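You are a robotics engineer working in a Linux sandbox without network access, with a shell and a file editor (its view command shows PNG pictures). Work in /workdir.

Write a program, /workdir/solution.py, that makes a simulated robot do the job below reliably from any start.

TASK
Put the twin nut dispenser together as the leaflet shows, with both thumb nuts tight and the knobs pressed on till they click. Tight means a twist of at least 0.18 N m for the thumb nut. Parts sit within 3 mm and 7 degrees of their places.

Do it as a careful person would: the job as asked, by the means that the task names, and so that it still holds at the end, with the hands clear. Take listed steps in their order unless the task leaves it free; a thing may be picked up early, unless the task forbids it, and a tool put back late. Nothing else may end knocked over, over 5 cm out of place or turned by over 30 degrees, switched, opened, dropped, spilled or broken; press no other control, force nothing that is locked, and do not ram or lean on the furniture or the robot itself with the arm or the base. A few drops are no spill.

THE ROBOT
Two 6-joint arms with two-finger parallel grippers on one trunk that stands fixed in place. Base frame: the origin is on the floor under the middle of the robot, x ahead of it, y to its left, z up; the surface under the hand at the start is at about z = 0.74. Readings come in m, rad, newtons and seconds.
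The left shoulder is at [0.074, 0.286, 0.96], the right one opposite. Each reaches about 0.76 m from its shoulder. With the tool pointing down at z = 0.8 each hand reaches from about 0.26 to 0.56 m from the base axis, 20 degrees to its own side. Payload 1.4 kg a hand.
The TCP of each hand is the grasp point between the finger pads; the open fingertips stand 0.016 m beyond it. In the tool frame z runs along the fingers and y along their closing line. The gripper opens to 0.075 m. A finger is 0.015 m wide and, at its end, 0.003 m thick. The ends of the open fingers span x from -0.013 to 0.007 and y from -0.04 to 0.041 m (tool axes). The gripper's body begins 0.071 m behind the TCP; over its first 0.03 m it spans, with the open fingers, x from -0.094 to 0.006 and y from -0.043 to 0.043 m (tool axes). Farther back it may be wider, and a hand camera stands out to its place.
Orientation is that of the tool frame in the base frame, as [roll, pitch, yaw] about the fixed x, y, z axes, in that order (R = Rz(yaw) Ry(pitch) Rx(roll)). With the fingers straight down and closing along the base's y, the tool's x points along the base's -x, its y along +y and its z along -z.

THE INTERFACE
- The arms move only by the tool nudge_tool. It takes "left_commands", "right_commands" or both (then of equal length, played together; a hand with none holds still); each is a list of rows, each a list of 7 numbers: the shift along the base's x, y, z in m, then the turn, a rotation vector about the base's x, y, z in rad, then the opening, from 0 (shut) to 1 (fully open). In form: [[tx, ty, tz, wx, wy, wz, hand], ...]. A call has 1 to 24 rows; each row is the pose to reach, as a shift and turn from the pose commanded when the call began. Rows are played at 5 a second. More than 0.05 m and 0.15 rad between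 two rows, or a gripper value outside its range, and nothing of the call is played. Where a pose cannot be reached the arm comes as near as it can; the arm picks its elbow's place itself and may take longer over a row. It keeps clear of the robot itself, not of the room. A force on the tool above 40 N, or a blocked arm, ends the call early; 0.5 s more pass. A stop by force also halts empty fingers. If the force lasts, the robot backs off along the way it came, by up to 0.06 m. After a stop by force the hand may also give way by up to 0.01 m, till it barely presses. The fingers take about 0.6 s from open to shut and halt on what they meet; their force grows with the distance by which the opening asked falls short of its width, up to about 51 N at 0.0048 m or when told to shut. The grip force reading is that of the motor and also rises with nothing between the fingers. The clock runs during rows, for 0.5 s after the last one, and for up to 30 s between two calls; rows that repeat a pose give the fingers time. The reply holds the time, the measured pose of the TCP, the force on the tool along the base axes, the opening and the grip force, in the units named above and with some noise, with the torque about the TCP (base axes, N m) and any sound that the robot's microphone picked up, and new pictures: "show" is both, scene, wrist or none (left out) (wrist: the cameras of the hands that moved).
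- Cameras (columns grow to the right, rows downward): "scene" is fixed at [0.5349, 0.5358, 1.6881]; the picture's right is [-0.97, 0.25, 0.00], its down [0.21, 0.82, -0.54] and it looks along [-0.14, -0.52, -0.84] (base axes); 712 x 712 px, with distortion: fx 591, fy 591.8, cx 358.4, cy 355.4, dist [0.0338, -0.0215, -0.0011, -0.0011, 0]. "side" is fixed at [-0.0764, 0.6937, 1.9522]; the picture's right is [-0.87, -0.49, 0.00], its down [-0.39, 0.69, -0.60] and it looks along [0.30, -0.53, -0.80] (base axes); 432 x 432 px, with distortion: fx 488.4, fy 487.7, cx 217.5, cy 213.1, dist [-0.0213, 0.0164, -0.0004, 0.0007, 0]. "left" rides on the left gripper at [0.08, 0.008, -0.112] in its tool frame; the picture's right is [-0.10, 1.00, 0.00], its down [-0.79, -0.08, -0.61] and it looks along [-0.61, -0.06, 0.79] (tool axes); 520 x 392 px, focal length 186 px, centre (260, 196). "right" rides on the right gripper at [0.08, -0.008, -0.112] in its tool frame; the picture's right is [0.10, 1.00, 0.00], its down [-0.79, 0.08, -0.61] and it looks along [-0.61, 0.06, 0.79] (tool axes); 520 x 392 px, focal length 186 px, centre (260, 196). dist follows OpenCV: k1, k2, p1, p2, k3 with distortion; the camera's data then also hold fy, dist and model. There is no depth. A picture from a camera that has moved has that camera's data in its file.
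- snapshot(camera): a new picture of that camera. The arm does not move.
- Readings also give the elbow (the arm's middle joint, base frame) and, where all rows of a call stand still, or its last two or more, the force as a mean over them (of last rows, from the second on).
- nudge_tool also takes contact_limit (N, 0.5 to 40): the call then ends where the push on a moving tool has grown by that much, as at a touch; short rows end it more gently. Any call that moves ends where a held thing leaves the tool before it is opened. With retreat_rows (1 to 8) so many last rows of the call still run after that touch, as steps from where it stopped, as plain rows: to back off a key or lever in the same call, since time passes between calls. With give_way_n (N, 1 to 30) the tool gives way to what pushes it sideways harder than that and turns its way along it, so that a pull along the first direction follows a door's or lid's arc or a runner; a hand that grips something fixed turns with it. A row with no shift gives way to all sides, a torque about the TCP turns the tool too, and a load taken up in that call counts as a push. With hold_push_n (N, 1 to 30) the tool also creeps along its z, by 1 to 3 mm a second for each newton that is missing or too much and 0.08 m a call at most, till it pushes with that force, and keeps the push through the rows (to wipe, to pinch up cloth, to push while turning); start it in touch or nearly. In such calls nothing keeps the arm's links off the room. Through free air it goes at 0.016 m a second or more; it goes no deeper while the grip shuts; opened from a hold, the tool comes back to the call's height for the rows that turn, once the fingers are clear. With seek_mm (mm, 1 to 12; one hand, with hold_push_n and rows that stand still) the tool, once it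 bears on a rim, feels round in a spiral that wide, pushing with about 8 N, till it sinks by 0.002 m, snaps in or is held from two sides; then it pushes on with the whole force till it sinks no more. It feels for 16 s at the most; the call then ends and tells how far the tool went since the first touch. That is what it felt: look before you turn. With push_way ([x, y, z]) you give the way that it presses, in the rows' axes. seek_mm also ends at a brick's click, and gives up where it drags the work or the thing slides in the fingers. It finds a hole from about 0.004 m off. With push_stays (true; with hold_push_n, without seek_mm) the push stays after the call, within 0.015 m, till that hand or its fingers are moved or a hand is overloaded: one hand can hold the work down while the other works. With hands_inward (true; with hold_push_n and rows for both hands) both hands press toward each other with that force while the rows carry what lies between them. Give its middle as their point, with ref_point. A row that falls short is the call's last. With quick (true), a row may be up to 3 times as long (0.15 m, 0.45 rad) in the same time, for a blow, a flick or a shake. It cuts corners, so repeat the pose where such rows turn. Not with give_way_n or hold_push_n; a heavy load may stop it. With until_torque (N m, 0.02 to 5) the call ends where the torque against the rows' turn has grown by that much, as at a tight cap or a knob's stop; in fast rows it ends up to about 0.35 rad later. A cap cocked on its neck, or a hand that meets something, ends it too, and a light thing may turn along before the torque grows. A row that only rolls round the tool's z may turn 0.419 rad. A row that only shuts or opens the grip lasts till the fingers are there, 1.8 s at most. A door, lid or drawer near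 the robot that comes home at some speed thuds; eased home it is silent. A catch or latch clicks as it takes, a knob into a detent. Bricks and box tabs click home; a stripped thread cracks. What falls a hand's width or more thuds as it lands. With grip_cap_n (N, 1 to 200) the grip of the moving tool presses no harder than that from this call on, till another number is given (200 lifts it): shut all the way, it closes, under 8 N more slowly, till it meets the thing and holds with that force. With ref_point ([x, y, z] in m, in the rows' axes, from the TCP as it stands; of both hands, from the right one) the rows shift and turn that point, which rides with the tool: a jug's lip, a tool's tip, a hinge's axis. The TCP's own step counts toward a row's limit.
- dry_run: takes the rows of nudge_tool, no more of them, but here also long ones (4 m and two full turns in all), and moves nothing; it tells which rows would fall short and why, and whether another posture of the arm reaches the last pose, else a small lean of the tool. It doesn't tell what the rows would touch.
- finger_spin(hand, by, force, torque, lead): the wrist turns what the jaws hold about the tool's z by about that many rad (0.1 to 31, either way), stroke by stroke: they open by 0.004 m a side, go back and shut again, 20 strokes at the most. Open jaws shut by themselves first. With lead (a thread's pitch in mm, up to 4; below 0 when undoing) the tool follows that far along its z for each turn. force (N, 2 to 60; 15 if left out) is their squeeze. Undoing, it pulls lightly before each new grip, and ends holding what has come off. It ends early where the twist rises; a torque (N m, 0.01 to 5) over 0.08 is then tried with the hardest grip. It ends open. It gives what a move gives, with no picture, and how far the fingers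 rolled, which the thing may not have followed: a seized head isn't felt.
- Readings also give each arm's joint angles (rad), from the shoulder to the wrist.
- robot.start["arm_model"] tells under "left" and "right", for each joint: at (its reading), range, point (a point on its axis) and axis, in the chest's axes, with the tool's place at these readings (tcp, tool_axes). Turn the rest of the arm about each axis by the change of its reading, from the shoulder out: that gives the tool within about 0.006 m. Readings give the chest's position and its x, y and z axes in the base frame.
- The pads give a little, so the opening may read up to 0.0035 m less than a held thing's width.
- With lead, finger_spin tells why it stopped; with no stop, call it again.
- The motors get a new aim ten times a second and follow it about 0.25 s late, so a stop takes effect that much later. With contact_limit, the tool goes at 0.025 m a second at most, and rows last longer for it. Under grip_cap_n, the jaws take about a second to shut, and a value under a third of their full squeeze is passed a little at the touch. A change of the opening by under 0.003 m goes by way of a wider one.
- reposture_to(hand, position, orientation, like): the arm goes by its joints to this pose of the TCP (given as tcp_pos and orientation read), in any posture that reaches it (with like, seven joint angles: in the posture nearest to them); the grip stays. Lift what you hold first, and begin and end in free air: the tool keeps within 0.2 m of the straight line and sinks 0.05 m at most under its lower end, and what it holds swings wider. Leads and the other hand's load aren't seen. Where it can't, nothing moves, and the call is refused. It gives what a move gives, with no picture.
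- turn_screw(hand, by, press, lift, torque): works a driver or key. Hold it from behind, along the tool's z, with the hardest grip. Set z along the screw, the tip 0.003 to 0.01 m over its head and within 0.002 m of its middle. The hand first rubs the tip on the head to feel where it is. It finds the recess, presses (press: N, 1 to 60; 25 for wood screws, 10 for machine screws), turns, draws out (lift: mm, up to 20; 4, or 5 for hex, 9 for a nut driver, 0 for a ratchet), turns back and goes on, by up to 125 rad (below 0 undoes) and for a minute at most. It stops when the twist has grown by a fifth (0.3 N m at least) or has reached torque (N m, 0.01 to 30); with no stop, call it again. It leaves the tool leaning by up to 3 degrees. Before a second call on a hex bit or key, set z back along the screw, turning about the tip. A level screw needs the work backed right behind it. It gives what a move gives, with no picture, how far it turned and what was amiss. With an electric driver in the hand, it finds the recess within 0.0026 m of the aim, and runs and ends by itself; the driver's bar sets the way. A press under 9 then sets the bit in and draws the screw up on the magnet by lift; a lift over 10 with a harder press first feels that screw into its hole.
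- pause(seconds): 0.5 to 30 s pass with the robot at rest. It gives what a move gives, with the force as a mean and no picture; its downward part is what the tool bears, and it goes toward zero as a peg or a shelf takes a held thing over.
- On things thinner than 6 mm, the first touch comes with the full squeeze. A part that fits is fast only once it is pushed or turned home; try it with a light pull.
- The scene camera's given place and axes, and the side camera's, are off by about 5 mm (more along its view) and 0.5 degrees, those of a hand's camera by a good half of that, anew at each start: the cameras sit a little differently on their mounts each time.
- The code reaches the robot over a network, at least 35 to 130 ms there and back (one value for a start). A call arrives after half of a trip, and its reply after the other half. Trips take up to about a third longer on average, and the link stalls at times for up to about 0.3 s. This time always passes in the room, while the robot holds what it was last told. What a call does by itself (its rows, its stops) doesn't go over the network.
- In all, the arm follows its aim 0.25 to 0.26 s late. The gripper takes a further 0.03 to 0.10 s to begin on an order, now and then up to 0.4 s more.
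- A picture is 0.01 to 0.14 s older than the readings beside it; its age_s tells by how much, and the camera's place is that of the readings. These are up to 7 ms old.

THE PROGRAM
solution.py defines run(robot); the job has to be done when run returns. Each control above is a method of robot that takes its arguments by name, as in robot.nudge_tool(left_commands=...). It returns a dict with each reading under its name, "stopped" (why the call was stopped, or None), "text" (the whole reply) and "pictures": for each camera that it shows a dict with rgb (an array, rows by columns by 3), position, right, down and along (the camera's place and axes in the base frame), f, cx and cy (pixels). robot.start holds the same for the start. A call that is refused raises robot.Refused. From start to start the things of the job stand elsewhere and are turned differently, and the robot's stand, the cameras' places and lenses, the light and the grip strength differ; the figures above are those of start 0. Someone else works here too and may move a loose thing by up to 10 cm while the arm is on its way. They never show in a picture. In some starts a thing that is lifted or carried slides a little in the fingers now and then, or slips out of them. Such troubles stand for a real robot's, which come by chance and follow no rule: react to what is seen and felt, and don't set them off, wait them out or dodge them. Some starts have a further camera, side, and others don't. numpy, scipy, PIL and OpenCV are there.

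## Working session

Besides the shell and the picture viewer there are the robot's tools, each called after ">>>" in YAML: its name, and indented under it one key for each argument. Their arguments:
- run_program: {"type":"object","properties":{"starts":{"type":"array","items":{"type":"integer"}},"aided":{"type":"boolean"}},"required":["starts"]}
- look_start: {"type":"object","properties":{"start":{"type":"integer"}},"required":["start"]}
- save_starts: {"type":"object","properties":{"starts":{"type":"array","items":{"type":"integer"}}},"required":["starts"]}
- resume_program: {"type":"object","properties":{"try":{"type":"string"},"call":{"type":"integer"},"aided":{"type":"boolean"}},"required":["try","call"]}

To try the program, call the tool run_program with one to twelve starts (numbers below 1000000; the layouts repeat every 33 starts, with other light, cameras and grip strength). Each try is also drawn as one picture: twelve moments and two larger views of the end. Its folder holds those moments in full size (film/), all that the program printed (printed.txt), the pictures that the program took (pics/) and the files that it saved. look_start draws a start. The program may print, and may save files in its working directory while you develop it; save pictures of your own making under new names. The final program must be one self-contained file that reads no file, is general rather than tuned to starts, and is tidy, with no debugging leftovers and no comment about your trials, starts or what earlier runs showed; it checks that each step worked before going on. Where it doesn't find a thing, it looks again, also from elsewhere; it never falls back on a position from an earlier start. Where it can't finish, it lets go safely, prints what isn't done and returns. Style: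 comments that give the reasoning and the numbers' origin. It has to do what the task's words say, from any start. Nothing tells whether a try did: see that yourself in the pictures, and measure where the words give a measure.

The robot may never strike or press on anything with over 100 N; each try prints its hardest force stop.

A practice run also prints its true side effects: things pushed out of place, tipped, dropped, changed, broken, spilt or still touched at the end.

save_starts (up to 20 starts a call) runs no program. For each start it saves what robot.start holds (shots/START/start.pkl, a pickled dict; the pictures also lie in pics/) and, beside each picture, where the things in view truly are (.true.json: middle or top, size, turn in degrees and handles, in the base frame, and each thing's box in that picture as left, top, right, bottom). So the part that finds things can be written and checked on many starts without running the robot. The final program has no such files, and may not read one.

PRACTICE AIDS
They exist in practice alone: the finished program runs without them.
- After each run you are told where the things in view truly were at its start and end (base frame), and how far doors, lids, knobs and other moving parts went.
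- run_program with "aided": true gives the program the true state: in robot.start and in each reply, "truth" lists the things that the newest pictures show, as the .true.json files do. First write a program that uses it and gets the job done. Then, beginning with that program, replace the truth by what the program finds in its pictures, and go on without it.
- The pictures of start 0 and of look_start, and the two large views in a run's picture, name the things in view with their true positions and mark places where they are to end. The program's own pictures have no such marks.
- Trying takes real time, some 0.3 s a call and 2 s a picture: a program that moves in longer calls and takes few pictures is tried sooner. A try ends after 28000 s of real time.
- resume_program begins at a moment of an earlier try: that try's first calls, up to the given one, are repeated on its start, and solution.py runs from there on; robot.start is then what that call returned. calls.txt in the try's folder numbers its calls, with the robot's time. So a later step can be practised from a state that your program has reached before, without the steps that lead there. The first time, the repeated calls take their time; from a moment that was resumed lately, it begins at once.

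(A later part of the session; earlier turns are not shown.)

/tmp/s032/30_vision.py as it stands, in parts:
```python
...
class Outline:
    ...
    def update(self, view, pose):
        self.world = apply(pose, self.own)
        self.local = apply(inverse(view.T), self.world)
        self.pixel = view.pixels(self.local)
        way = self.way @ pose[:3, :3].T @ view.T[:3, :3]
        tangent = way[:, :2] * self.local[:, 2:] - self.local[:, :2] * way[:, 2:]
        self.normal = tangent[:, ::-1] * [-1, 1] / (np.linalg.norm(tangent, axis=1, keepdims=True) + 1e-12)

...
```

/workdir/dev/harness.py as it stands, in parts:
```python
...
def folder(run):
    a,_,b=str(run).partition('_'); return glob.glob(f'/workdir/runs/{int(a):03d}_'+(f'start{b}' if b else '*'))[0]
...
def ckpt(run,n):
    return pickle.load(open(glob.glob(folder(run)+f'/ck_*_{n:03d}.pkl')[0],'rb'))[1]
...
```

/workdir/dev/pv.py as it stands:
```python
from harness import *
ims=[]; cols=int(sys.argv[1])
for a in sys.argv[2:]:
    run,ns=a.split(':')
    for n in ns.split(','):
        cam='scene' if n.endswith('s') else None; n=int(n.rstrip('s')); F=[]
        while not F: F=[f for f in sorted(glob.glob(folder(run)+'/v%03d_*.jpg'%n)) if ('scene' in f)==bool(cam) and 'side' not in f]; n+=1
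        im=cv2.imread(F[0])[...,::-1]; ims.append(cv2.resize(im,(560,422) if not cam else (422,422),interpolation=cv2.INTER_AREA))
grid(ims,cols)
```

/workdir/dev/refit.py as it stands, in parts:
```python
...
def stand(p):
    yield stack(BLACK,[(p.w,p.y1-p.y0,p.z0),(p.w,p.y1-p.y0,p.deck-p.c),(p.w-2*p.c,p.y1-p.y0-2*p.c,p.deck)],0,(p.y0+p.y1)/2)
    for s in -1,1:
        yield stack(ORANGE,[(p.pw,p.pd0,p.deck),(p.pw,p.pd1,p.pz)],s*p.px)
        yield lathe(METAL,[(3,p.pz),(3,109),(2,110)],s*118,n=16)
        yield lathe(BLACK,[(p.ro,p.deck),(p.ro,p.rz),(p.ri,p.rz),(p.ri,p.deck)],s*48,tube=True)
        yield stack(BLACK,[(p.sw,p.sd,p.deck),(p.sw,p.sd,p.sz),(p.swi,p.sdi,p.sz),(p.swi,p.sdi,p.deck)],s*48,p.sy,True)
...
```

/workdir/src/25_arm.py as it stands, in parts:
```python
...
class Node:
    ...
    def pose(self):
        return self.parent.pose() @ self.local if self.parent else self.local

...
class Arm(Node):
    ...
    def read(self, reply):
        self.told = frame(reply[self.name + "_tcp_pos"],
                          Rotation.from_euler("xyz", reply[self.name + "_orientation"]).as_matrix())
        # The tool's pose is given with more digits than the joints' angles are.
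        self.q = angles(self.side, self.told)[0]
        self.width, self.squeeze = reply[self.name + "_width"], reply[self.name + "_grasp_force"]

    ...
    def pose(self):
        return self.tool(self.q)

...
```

```bash
cd /workdir/dev; cat ../src/40_world.py | sed -n 1,330p
```

```text
# ------------------------------------------------------------------ the robot's picture of the room

# Large things first: what they explain of a picture is not mistaken for a smaller one.
KIT = [STAND, LEAFLET, PLATE, RED_LID, GREEN_LID, HOUSING, HOUSING, WHEEL, WHEEL, HOPPER, HOPPER, RACK, CUP, CUP,
       KNOB, KNOB, NUT, NUT]
# These run roughly along the table, and have colours and sizes that nothing else has.
ALONG = STAND, RACK
# These are modelled only well enough to keep clear of them.
SCENERY = LEAFLET, RACK


class World:
    LOST, SEEN, SURE = 0.22, 0.62, 0.75

    def __init__(self, start):
        self.belief = Belief()
        self.arms = {name: self.belief.add(Arm(name, start), Arm.PRIOR) for name in ("left", "right")}
        for arm in self.arms.values():
            self.drift(arm, np.inf)
        self.cameras, self.woods, self.table, self.votes = {}, {}, None, []
        self.kit = [self.belief.add(Body(kind, np.eye(4)), np.zeros(6)) for kind in KIT]
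        self.stand, self.rack = self.of(STAND)[0], self.of(RACK)[0]
        for kind, x in (GREEN_TICKET, -43), (RED_TICKET, 43):
            self.kit.append(self.belief.add(Body(kind, at(x, 0, 8), self.rack), spread((3, 1, 0.3), (2, 0.2, 1.5))))

    @property
    def bodies(self):
        """Those whose place is known."""
        return [body for body in self.kit if body.root().trust]

    def of(self, kind):
        return [body for body in self.kit if body.kind is kind]

    def missing(self, trust=0):
        return [body for body in self.kit if not body.parent and body.trust <= trust]

    def drift(self, arm, way):
        """After the tool has gone this way (m), less is known of its wobble."""
        kept = np.exp(-way / 0.15)
        slot = slice(arm.slot.start + 15, arm.slot.stop)
        P = self.belief.P
        P[slot] *= kept
        P[:, slot] *= kept
        P[slot, slot] += np.diag(Arm.WOBBLE ** 2 * (1 - kept ** 2))
        arm.errors[15:] *= kept

    def read(self, reply):
        for arm in self.arms.values():
            before = arm.told
            arm.read(reply)
            step = difference(arm.told, before)
            self.drift(arm, norm(step[:3]) + 0.2 * norm(step[3:]))

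    def lay(self, body, pose, shift, turn):
        """The body lies on the table at about this pose (mm, degrees)."""
        body.parent, body.home, body.local = None, None, pose
        self.belief.forget(body, spread((shift, shift, 0.2), (0.1, 0.1, turn)), frame(body.middle()))

    def mislay(self, body):
        """The body has fallen, somewhere near its last place."""
        self.lay(body, planar(*body.middle()[:2], TABLE + body.kind.rest, 0), 30, 0)
        body.trust, body.fallen = 0, True

    def refute(self, body):
        """The body is not where it seemed to be."""
        body.refuted.append(body.middle())
        body.trust = 0
        if body.parent:
            self.mislay(body)

    def take(self, arm, body, grip):
        """The body is between the pads now, and has squared itself to them."""
        tool = arm.pose()
        self.belief.attach(body, arm, body.pose())
        self.belief.loosen(body, spread((0.5, 5, 0.3), (4, 1, 8)), tool)
        self.belief.impose(body, tool @ inverse(grip.T), spread((np.inf, 0.8, np.inf), (1, np.inf, 1)), tool)
        arm.held, arm.grip, arm.target, body.home = body, grip, None, None

    def settle(self, body, seat):
        """The body sits in this seat, within the play that it has there. A wheel also slides and turns on its shaft."""
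        play = spread((0.7, 2, 0.4), (0.7, 9, 1.5)) if body.kind is WHEEL else spread((1.2, 1.2, 0.4), (1, 1.4, 2))
        self.belief.impose(body, seat.pose(), play, seat.pose())
        # A nut still has to go down its thread.
        body.home = None if body.kind is NUT else seat

    def stir(self, body, size=1.0):
        """The body may have slid: between the pads, in its seat or on the table."""
        if isinstance(body.parent, Arm):
            # It slides where its weight or a seat pushes it, and swings about the line between the pads.
            pinch = body.parent.pose() @ PINCH
            self.belief.loosen(body, size * spread(0.5, (2, 9, 2)), pinch)
            self.belief.loosen(body, np.sqrt(size) * spread((0, 0, 5), 0), frame(pinch[:3, 3]))
            self.belief.loosen(body, size * spread((0, 0, 2), 0))
        elif body.parent:
            self.belief.loosen(body, size * spread(3.5, (4, 20, 4) if body.kind is WHEEL else 4))
            if body.home:
                self.settle(body, body.home)
        else:
            turn = min(10, 0.4 / body.kind.radius)
            self.belief.loosen(body, size * spread((8, 8, 0), (0, 0, turn)), frame(body.middle()))

    def view(self, name, picture):
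        view, arm = View(picture), self.arms.get(name)
        if name not in self.cameras:
            # How far the cameras sit from their told places is given with the robot's description.
            mount = Node(inverse(arm.told) @ view.T, arm) if arm else Node(view.T)
            self.cameras[name] = self.belief.add(mount, spread(2.7, 0.3) if arm else spread((5, 5, 9), 0.5))
        view.camera = self.cameras[name]
        view.T = view.camera.pose()
        view.blockers = [TRUNK_SHAPE] + [shape for other in self.arms.values() for shape in other.shapes(other is arm)]
        self.woods[name] = view.wood_colour(self.woods.get(name))
        view.classify(self.woods[name])
        return view

    def fit(self, view, fingers=False):
        """Fits the bodies to a view. Gives, for each that it should show, how well it bears the body out and how
        much that counts."""
        shown = [body for body in self.bodies if self.in_view(view, body)]
        fitted, blockers = [body for body in shown if body.kind not in SCENERY], view.blockers
        if fingers:
            meshes = [kind.mesh for kind in FINGERS]
            view.blockers = [s for s in blockers if s[0] not in meshes or norm(s[1][:3, 3] - view.T[:3, 3]) > 0.17]
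            fitted += view.camera.parent.fingers()
        fit = Fit(self.belief, view, fitted, [body for body in shown if body not in fitted])
        view.blockers, seen, weight = blockers, {}, {}
        for body in [body for body in shown if body in fit.support]:
            colour, visible = colours(view, body.kind, body.pose(), [b.shape() for b in shown if b is not body])
            if visible > 0.25:
                seen[body] = fit.support[body] * ramp(colour, 0.1, 0.45)
                weight[body] = 0.6 * ramp(visible, 0.3, 0.8) * ramp(fit.length[body], 0, 120)
        return seen, weight

    def comb(self, view, body):
        """Tries all the ways (mm, degrees) in which a held part can have slid and swung, and moves it to the best."""
        pinch = body.parent.pose() @ PINCH
        pivot, (along, across, deep) = pinch[:3, 3], pinch[:3, :3].T
        x, z, swing = np.mgrid[-10:11, -10:11, -20:21:2].reshape(3, -1, 1)
        steps = np.c_[(x * along + z * deep) * MM, swing * DEG * across]
        outline = Outline(view, *body.shape(), [b.shape() for b in self.bodies if b is not body])
        step = steps[(outline.rate(view, steps, pivot, 1.5) - 0.1 * (x ** 2 + z ** 2 + swing ** 2 / 2)[:, 0]).argmax()]
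        body.local = inverse(body.parent.pose()) @ frame(pivot) @ stepped(step) @ shifted(body.pose(), -pivot)
        self.stir(body, 0.2)

    def retry(self, view, fingers, old, bodies, shake, gain):
        """Shakes the bodies and fits anew. That is kept only if one of them then fits well, and better by this gain."""
        saved = self.belief.saved()
        for body in bodies:
            shake(body)
        new = self.fit(view, fingers)
        if any(new[0].get(body, 0) > max(old[0].get(body, 0) + gain, Fit.GOOD) for body in bodies):
            return new
        self.belief.restore(saved)
        view.T = view.camera.pose()
        return old

    def absorb(self, name, picture, watched=(), fingers=False):
        """Takes in a picture. The watched bodies are sought farther off if they do not fit where they were."""
        view, arm = self.view(name, picture), self.arms.get(name)
        held = arm and arm.held
        before = held and held.local
        seen, weight = self.fit(view, fingers)
        slid = [body for body in watched if seen.get(body, 1) < (max(0.6, arm.fitted - 0.12) if body is held else 0.6)]
        if slid:
            seen, weight = self.retry(view, fingers, (seen, weight), slid, self.stir, 0.02)
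        if held in slid and seen.get(held, 1) < 0.6:
            seen, weight = self.retry(view, fingers, (seen, weight), [held], lambda body: self.comb(view, body), 0.15)
        # A held part that fits this badly is more likely to be hard to see than to be where the fit has put it.
        if seen.get(held, 1) < 0.35:
            held.local = before
        if arm:
            arm.fitted = seen.get(held, 0)
        # A picture that fits nothing may be at fault itself.
        if any(quality > Fit.GOOD and body.root() is not view.camera.root() for body, quality in seen.items()):
            for body in seen:
                judged = self.rack if body.parent is self.rack else body
                if judged.trust and not judged.parent:
                    judged.trust += weight[body] * (seen[body] - judged.trust) * (1 if judged is body else 0.5)
                    judged.trust *= judged.trust > self.LOST
        return view, seen

    @staticmethod
    def in_view(view, body):
        local = apply(inverse(view.T), body.middle())
        size = view.f * body.kind.radius / max(local[2], 0.02)
        return local[2] > -body.kind.radius and size > 6 and view.inside(view.pixels(local), -1.5 * size - 15)

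    def with_load(self, body):
        """One shape for a body and all that it carries."""
        parts = [(b.kind, inverse(body.pose()) @ b.pose()) for b in self.kit if b.root() is body]
        if len(parts) == 1:
            return body.kind
        return Kind(body.kind.name, [placed(solid, frame(T[:3, 3] / MM, T[:3, :3])) for kind, T in parts for solid in kind.solids])

    def refit(self, view, bodies):
        fitted = [body for body in self.bodies if body.root() in bodies and body.kind not in SCENERY]
        if fitted:
            Fit(self.belief, view, fitted, [body for body in self.bodies if body not in fitted])

    def review(self, view, body):
        """Corrects a bare body on the table if a close view shows that it lies otherwise. Tells whether it did."""
        if body.parent or self.with_load(body) is not body.kind or not (body.fallen or body.kind.name in RIVALS):
            return False
        search = Search(view, self.table, [b.shape() for b in self.bodies if b is not body])
        if body.fallen:
            region = np.repeat(body.middle()[:2], 2) + np.tile((-0.03, 0.03), 2)
            quality, pose = search.find(body.kind, region, rests(body.kind, True), most=5)
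            wrong = quality > max(Fit.GOOD, search.check(body.kind, body.pose())[0] + 0.06)
        else:
            quality, pose = search.settle(body.kind, body.pose())
            wrong = quality > Fit.GOOD and norm(difference(pose, body.pose()) / spread(40, 50)) > 1
        if wrong:
            self.lay(body, pose, 3, 3)
            self.refit(view, [body])
        return wrong

    def clashes(self, body):
        """Whether the middle of a part on the table lies in another thing. Then it is a piece of that, wrongly seen."""
        others = [b for b in self.bodies if b.root() is not body and not isinstance(b.root(), Arm)
                  and b.root().trust >= min(body.trust, self.SEEN)]
        gaps = [abs(apply(inverse(b.pose()), body.middle()) - box.mean(1)) - np.diff(box)[:, 0] / 2
                for b in others for box in b.kind.boxes]
        return body.kind not in (STAND, *SCENERY) and any(gap.max() < 4 * MM for gap in gaps)

    def vote(self, view, leaflet):
        """The leaflet stands behind the stand, along the table. Its white is that of the wall and of the hoppers,
        so one view may well misplace it: it is put where the most of ten views agree."""
        x, y = self.stand.pose()[:2, 3]
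        search = Search(view, (-9, 9, -9, 9), [b.shape() for b in self.bodies if b.root().trust > self.SURE])
        quality, pose = search.find(LEAFLET, (x + 0.06, x + 0.25, y - 0.25, y + 0.25), [np.eye(4)], [-np.pi / 2], most=4)
        if quality > 0.25:
            self.votes.append((quality, pose))
            backing = [own + sum(q for q, other in self.votes if norm((T - other)[:3, 3]) < 0.03) for own, T in self.votes]
            self.lay(leaflet, self.votes[np.argmax(backing)][1], 12, 0)
            leaflet.trust = self.SEEN if len(self.votes) < 10 else 1

    def discover(self, view, least):
        """Places the missing bodies that fit the view at least so well, and doubtful ones that fit better elsewhere."""
        if self.table is None:
            self.table = view.table()
        search, found = None, []
        for body in self.missing(self.SURE):
            if body.trust and self.clashes(body):
                self.refute(body)
            if body is not self.stand and not self.stand.trust:
                break
            if body.kind is LEAFLET:
                self.vote(view, body)
                search = None
            elif not (body.trust and body is self.stand):
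                search = search or Search(view, self.table, [b.shape() for b in self.bodies])
                kind, region, y = self.with_load(body), self.table.copy(), self.stand.pose()[1, 3]
                # Farther along the table lies somebody else's work.
                region[2:] = np.clip(region[2:], y - 0.7, y + 0.7) if self.stand.trust else region[2:]
                yaws = (np.arange(-49, 50, 7) - 90) * DEG if body.kind in ALONG else None
                quality, pose = search.find(kind, region, rests(body.kind, body.fallen), yaws, refuted=body.refuted)
                quality = np.sqrt(quality) if body.kind in ALONG else quality
                if quality > max(least, body.trust + 0.15):
                    self.lay(body, pose, 12, 6 if kind.period or body.fallen else 0)
                    body.trust = quality
                    found.append(body)
                    search.explain([(kind.mesh, pose)])
        self.refit(view, found)
```

```bash
cd /workdir/dev; sed -n 1,140p ../src/35_search.py; cat t_sv.py; sed -n 92,110p ../src/20_parts.py
```

```text
# ------------------------------------------------------------------ finding parts

def colours(view, kind, pose, others):
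    """The share of a part's visible surface that has its colour in the picture, and the share that is visible."""
    local = apply(inverse(view.T) @ pose, kind.specks + 0.08 * (kind.middle - kind.specks))
    pixels = view.pixels(local)
    framed = view.inside(pixels) & (local[:, 2] > 0.01)
    depth, _, stuff, owner = cast(view, [(kind.mesh, pose), *others, *view.blockers], pixels[framed])
    clear = CLEAR in kind.speck_stuff
    if clear:
        stuff[owner < 0], owner[owner < 0] = CLEAR, 0
    shown = (owner == 0) & (stuff != VAGUE)
    looks = [view.looks[s][v, u] for s, (u, v) in zip(stuff[shown], np.rint(pixels[framed][shown]).astype(int))]
    # Another thing that shows through a clear part speaks neither for it nor against it.
    looks += [0.5] * np.sum(clear & (owner > 0) & (depth > local[framed, 2]))
    return np.mean(looks) if looks else 0, len(looks) / len(local)


def apron(kind, rest):
    """Points of the table just round a part that lies so, and the outward direction at each."""
    foot = cv2.convexHull((apply(rest, kind.mesh.points)[:, :2] / MM).astype(np.float32))[:, 0] * MM
    foot = np.vstack([foot, foot[0]])
    way = np.r_[0, np.cumsum(np.linalg.norm(np.diff(foot, axis=0), axis=1))]
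    points = np.array([np.interp(np.arange(24) / 24 * way[-1], way, column) for column in foot.T]).T
    out = (np.roll(points, -1, 0) - np.roll(points, 1, 0))[:, ::-1] * (1, -1)
    out /= np.linalg.norm(out, axis=1, keepdims=True)
    return np.c_[points + 0.009 * out, np.zeros(24)], np.c_[out, np.zeros(24)]


def credit(place, refuted):
    """A place counts for less each time that a part has been sought there in vain."""
    return 0.7 ** sum(norm(place - other) < 0.015 for other in refuted)


# Moved like this, these parts look nearly the same; the plate shifts by one of its square holes.
RIVALS = {STAND.name: hinge(2, [np.pi]), WHEEL.name: hinge(2, [np.pi]), HOUSING.name: hinge(2, [np.pi / 2]),
          PLATE.name: [at(x, 0, 0) for x in (-2 * STATION, 2 * STATION)]}


class Search:
    """Looks for a part in what the known shapes leave of a view: first by colours, all over the table,
    then by edges at the likeliest places."""

    HIDDEN = 0.35

    def __init__(self, view, table, known):
        self.view, self.known = view, []
        self.looks = np.zeros((YELLOW + 1, *view.size[::-1]), np.float16)
        for stuff, look in view.looks.items():
            self.looks[stuff] = look
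        self.pixels = np.mgrid[1:view.size[1]:3, 1:view.size[0]:3][::-1].transpose(1, 2, 0)
        x, y, _ = view.at_height(self.pixels.reshape(-1, 2), TABLE).T
        self.hide((x < table[0]) | (x > table[1]) | (y < table[2]) | (y > table[3]), (BLACK, WHITE, METAL, CLEAR))
        self.explain(view.blockers)
        self.known = []
        self.explain(known)

    def hide(self, mask, materials):
        """Makes these of the grid's pixels count neither for nor against a guess."""
        mask = np.pad(np.kron(mask.reshape(self.pixels.shape[:2]), np.ones((3, 3), np.uint8)), (0, 2))
        mask = cv2.dilate(mask[:self.view.size[1], :self.view.size[0]], np.ones((3, 3))) > 0
        for stuff in materials:
            self.looks[stuff, mask] = self.HIDDEN

    def explain(self, shapes):
        self.known += shapes
        stuff = np.concatenate([cast(self.view, shapes, part, None)[2] for part in np.array_split(self.pixels.reshape(-1, 2), 8)])
        self.hide((stuff != NOTHING) & (stuff != CLEAR), self.view.looks)
        self.hide(stuff == CLEAR, (WHITE, METAL, CLEAR, WOOD))

    def look(self, points, stuff):
        local = apply(inverse(self.view.T), points).astype(np.float32)
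        pixels = np.rint(self.view.pixels(local))
        inside = self.view.inside(pixels, 0) & (local[..., 2] > 0.01)
        u, v = np.moveaxis(np.where(inside[..., None], pixels, 0).astype(int), -1, 0)
        return np.where(inside, self.looks[stuff, v, u], self.HIDDEN)

    def guesses(self, kind, rest, yaws, region):
        """Poses on the table that put the part on its colours and wood before it, with their scores."""
        step = np.clip(kind.radius / 22, 0.004, 0.007)
        cells = np.mgrid[region[0]:region[1]:step, region[2]:region[3]:step, TABLE:1][..., 0].transpose(1, 2, 0)
        rest = shifted(rest, -apply(rest, kind.specks).mean(0) * (1, 1, 0))
        specks, (table, outward) = apply(rest, kind.specks), apron(kind, rest)
        coloured = self.look(cells + specks.mean(0), np.bincount(kind.speck_stuff).argmax()) > 0.5
        cells = cells[cv2.dilate(np.uint8(coloured), np.ones((2 * int(0.5 * kind.radius / step) + 1,) * 2)) > 0]
        for mesh, pose in self.known:
            local = apply(inverse(pose), cells + 6 * MM * EZ)
            cells = cells[((local < mesh.low + MM) | (local > mesh.high - 3 * MM)).any(1)]
        found = []
        for turn in hinge(2, yaws) if len(cells) else ():
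            near = cells[self.look(cells[:, None] + apply(turn, specks[:8]), kind.speck_stuff[:8]).mean(1) > 0.3]
            round_it = near[:, None] + apply(turn, table)
            facing = ((self.view.T[:3, 3] - round_it) * apply(turn, outward)).sum(2) > -0.02
            score = (0.65 * self.look(near[:, None] + apply(turn, specks), kind.speck_stuff).mean(1)
                     + 0.35 * (self.look(round_it, WOOD) * facing).sum(1) / np.maximum(facing.sum(1), 1))
            for _ in range(4):
                if len(score) and score.max() > 0.42:
                    found.append((score.max(), shifted(turn @ rest, near[score.argmax()])))
                    score[np.linalg.norm(near - near[score.argmax()], axis=1) < 0.6 * kind.radius] = 0
        return found

    def check(self, kind, pose):
        """Moves a guess onto the picture's edges. Gives how well it fits there, from 0 to 1, and that pose."""
        view = self.view
        turn = np.clip(0.5 / kind.radius, 5, 8) if kind.period or pose[2, 2] < 0.9 else 0
        sd = spread((6, 45, 0), 0) if kind is LEAFLET else spread(np.array([1, 1, 0]) * (4 + 50 * kind.radius), (0, 0, turn))
        for sigmas in (6, 4, 2.5)[kind.radius < 0.08:], (1.5,):
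            outline, pivot = Outline(view, kind.mesh, pose, self.known), apply(pose, kind.middle)
            if outline.length[outline.plain].sum() < 20:
                return 0, pose
            step = anneal(lambda s, sigma: outline.rate(view, s, pivot, sigma), np.diag(sd ** 2), sigmas, 96)
            pose, sd = frame(pivot) @ stepped(step) @ shifted(pose, -pivot), sd / 3
        outline.update(view, pose)
        if kind is LEAFLET:
            # Only its two ends tell where along the table it stands.
            outline.keep(abs(outline.way[:, 0]) < 0.5)
            if outline.length[outline.plain].sum() < 60:
                return 0, pose
        colour, visible = colours(view, kind, pose, self.known)
        return outline.support(view) * ramp(colour, 0.1, 0.6) * ramp(visible, 0.1, 0.6), pose

    def settle(self, kind, pose):
        """Like check, but also tries the poses that the part is easily taken for."""
        moves = [np.eye(4), *(RIVALS.get(kind.name, []) if abs(pose[2, 2]) > 0.9 else [])]
        return max((self.check(kind, pose @ move) for move in moves), key=lambda entry: entry[0])

    def find(self, kind, region, ways, yaws=None, most=8, refuted=()):
        """How well the likeliest pose of a part that lies in one of these ways fits, and that pose."""
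        found = [(0, 0, None)]
        for rest in ways:
            period = kind.period if abs(rest[2, 2]) > 0.9 else 2 * np.pi
            step = min(15 * DEG, 0.02 / kind.radius)
            guesses, tried = self.guesses(kind, rest, np.arange(0, period or step, step) if yaws is None else yaws, region), []
            for score, pose in sorted(guesses, key=lambda guess: -guess[0]):
                specks = apply(pose, kind.specks[:12])
                if len(tried) < most and all(np.linalg.norm(specks[:, None] - other, axis=2).min(1).max() > 0.25 * kind.radius
                                             or norm(specks.mean(0) - other[:12].mean(0)) > 0.5 * kind.radius for other in tried):
                    tried.append(apply(pose, kind.specks))
from harness import *
from t_survey import audit
for run in sys.argv[1:]:
    C=calls(run); st=int(run.split('_')[1]); w=World(C[-1][2]); t0=time.time()
    for n in [-1,1,2,3,4,5,6,7,8,9]:
        r=unpack(C[n][2])
        if 'left_width' in r: w.read(r)
        for c in ('scene','side','left','right'):
            if c in r.get('pictures',{}):
                v,seen=w.absorb(c,r['pictures'][c],fingers=c in w.arms and n<8)
                if c in('scene','side') or n>0: w.discover(v,.55)
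    T=C[-1][2].get('truth'); T=T['things'] if isinstance(T,dict) else T
    TB=true_bodies(T); bad=[]
    for b in w.bodies:
        e=[norm((b.pose()-U)[:3,3]) for k,U in TB if k is b.kind]
        if e and (min(e)>.025 and b.kind not in(NUT,KNOB) or b.root().trust<.75): bad.append('%s:%d/t%d'%(b.kind.name[:7],min(e)*1e3,b.root().trust*100))
    L=w.of(LEAFLET)[0]
    print(run,st%33,'%.0fs'%(time.time()-t0),'leaf',int((L.pose()-w.stand.pose())[1,3]*1e3),len(w.votes),bad,[b.kind.name for b in w.missing()],flush=True)
NUT = Kind("thumb nut", [lathe(BLACK, [(12.8, 5.4), (12.8, 15.4), (3.2, 15.9), (3.2, 5.4)], tube=True),
                         lathe(WOOD, [(6.9, 0), (6.9, 5.4)], n=16)], period=0)
HOUSING = Kind("housing", housing_solids(), [
    (-15, 15, -15, 15, 0, 23), (-29, 29, -24, 24, 23, 40), (-29, -25, -24, 24, 40, 63), (25, 29, -24, 24, 40, 63),
    (-29, 29, -24, -20, 40, 63), (-29, 29, 20, 24, 40, 63)], 180)
WHEEL = Kind("paddle wheel", wheel_solids(), [(-20, 20, -19, 19, -18, 18), (-4, 4, -45, 27, -4, 4)], rest=17.8)
KNOB = Kind("knob", [lathe(ORANGE, [(15, 0), (15, 12.1), (13.3, 12.6), (13.3, 17.1), (12.6, 18)])], period=0)
HOPPER = Kind("hopper", hopper_solids(),
              [(-33, 33, -28, 28, 0, 10), (-38, 38, -28, 28, 10, 24), (-43, 43, -28, 28, 24, 108)], 180)
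LID_BOXES = [(-38, 38, -23, 23, 0, 8), (-44, 44, -28.5, 28.5, 8, 12), (-17, 17, -6, 6, 12, 27)]
RED_LID = Kind("red lid", lid_solids(RED), LID_BOXES, 180)
GREEN_LID = Kind("green lid", lid_solids(GREEN), LID_BOXES, 180)
RED_TICKET = Kind("red ticket", ticket_solids(RED))
GREEN_TICKET = Kind("green ticket", ticket_solids(GREEN))
RACK = Kind("ticket rack", [block(VAGUE, -77, 77, -18, -3, 0, 18), block(VAGUE, -77, 77, 3, 18, 0, 18)])
LEAFLET = Kind("leaflet", leaflet_solids(), [(-210, 210, 0.577 * z, 190, z, z + 26) for z in range(0, 260, 26)])
TICKETS, LIDS = (RED_TICKET, GREEN_TICKET), (RED_LID, GREEN_LID)
```

```bash
cd /workdir/dev; cat > t_g.py <<'E'
from ex import *
import re
class J(Job):
    def __init__(s): pass
for run in ['033_157','043_322']+sys.argv[1:]:
    L=[int(m) for m in re.findall(r'^== .* call (\d+)',open(folder(run)+'/log.txt').read(),re.M)]
    try:
        j=J(); vars(j).update(ckpt(run,L[0])); w=j.world
    except Exception as e: print(run,'err',e); continue
    s=w.stand.pose()[:3,3]
    print(run,'leaf-stand',((w.of(LEAFLET)[0].pose()[:3,3]-s)*1000).round()[:2],'rack-stand',((w.rack.pose()[:3,3]-s)*1000).round()[:2],[(round(q,2),*((T[:2,3]-s[:2])*1000).round().astype(int).tolist()) for q,T in getattr(w,'votes',[])])
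E
SRC=/workdir/snap/042 python3 t_g.py 043_260 043_265 043_300 043_301 043_304 043_307 043_310 043_313 043_316 043_319 043_325 2>&1 | cut -c1-330; python3 pv.py 3 043_322:0s,1,2,3,4,5 
```

```text
033_157 leaf-stand [127.  13.] rack-stand [ 139. -295.] []
043_322 leaf-stand [128. -17.] rack-stand [ 139. -297.] [(np.float64(0.91), 142, -20), (np.float64(0.79), 140, 162), (np.float64(0.8), 142, -5), (np.float64(0.91), 128, -17), (np.float64(0.38), 128, 8), (np.float64(0.76), 128, 6), (np.float64(0.53), 144, -17), (np.float64(0.41), 131, 3), (np.float64(0.38), 127, 3)]
043_260 leaf-stand [144.  37.] rack-stand [  50. -303.] [(np.float64(0.96), 148, 44), (np.float64(0.83), 144, 21), (np.float64(0.97), 148, 41), (np.float64(0.64), 143, 37), (np.float64(0.45), 123, -279), (np.float64(0.98), 144, 37), (np.float64(0.93), 154, 38), (np.float64(0.92), 145, 40), (np.float64(0.45), 148, 39)]
043_265 leaf-stand [119.   0.] rack-stand [   5. -260.] [(np.float64(0.81), 111, 0), (np.float64(0.99), 119, 0), (np.float64(0.96), 111, -3), (np.float64(0.44), 116, -1), (np.float64(0.66), 113, -221), (np.float64(0.3), 117, -4), (np.float64(0.29), 115, -3), (np.float64(0.48), 116, 0)]
043_300 leaf-stand [145. -15.] rack-stand [ 151. -318.] [(np.float64(1.0), 145, -15), (np.float64(1.0), 151, -18), (np.float64(1.0), 148, -18), (np.float64(0.49), 148, -14), (np.float64(0.38), 150, -12), (np.float64(0.35), 149, -222), (np.float64(0.27), 64, -75), (np.float64(0.3), 150, -16), (np.float64(0.26), 149, -16), (np.flo
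043_301 leaf-stand [151. -35.] rack-stand [  68. -253.] [(np.float64(0.91), 148, -43), (np.float64(1.0), 151, -35), (np.float64(0.95), 146, -32), (np.float64(1.0), 150, -31), (np.float64(0.29), 99, -31), (np.float64(0.54), 147, -24), (np.float64(0.58), 146, -21), (np.float64(0.46), 146, -28), (np.float64(0.31), 148, -30), (np.fl
043_304 leaf-stand [130.  43.] rack-stand [  73. -232.] [(np.float64(0.79), 156, 58), (np.float64(1.0), 130, 43), (np.float64(1.0), 129, 42), (np.float64(1.0), 133, 46), (np.float64(0.98), 130, 32), (np.float64(0.96), 130, 40), (np.float64(1.0), 130, 39), (np.float64(0.4), 116, 39)]
043_307 leaf-stand [152. -13.] rack-stand [ 132. -316.] [(np.float64(1.0), 152, -13), (np.float64(1.0), 157, -14), (np.float64(0.99), 152, -12), (np.float64(1.0), 156, -14), (np.float64(0.46), 152, -9), (np.float64(0.5), 169, -4), (np.float64(0.36), 156, 89), (np.float64(0.35), 153, -12), (np.float64(0.28), 154, -11)]
043_310 leaf-stand [126.  -7.] rack-stand [  84. -296.] [(np.float64(0.39), 125, 18), (np.float64(0.86), 124, -8), (np.float64(0.62), 130, 20), (np.float64(0.82), 126, -7), (np.float64(0.31), 133, -84), (np.float64(0.61), 126, 23), (np.float64(0.29), 162, -323), (np.float64(0.3), 125, 134), (np.float64(0.8), 140, 12), (np.float6
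043_313 leaf-stand [145.  37.] rack-stand [  96. -266.] [(np.float64(0.96), 140, 49), (np.float64(1.0), 145, 37), (np.float64(0.96), 143, 51), (np.float64(1.0), 147, 38), (np.float64(0.5), 144, 40), (np.float64(0.46), 147, 38), (np.float64(0.29), 105, 203), (np.float64(0.29), 146, 96), (np.float64(0.36), 147, 37)]
043_316 leaf-stand [112.  70.] rack-stand [  37. -258.] [(np.float64(0.5), -13, 205), (np.float64(0.99), 112, 70), (np.float64(0.5), 113, 64), (np.float64(0.99), 111, 73), (np.float64(0.49), 178, -231), (np.float64(0.75), 101, 76), (np.float64(0.97), 109, 71), (np.float64(0.87), 107, 95), (np.float64(0.29), 106, 80)]
043_319 leaf-stand [ 96. 103.] rack-stand [ 140. -247.] [(np.float64(1.0), 96, 103), (np.float64(0.99), 97, 101), (np.float64(1.0), 99, 102), (np.float64(0.28), 94, 109), (np.float64(0.58), 118, -303), (np.float64(0.33), 23, 48), (np.float64(0.28), 138, 93), (np.float64(0.32), 95, 106)]
043_325 leaf-stand [160.  -9.] rack-stand [ 123. -335.] [(np.float64(0.71), 153, -16), (np.float64(0.76), 164, -4), (np.float64(0.64), 158, 109), (np.float64(0.61), 167, -1), (np.float64(0.25), 173, -119), (np.float64(0.29), 161, -81), (np.float64(0.81), 160, -9), (np.float64(0.34), 159, -10)]
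```

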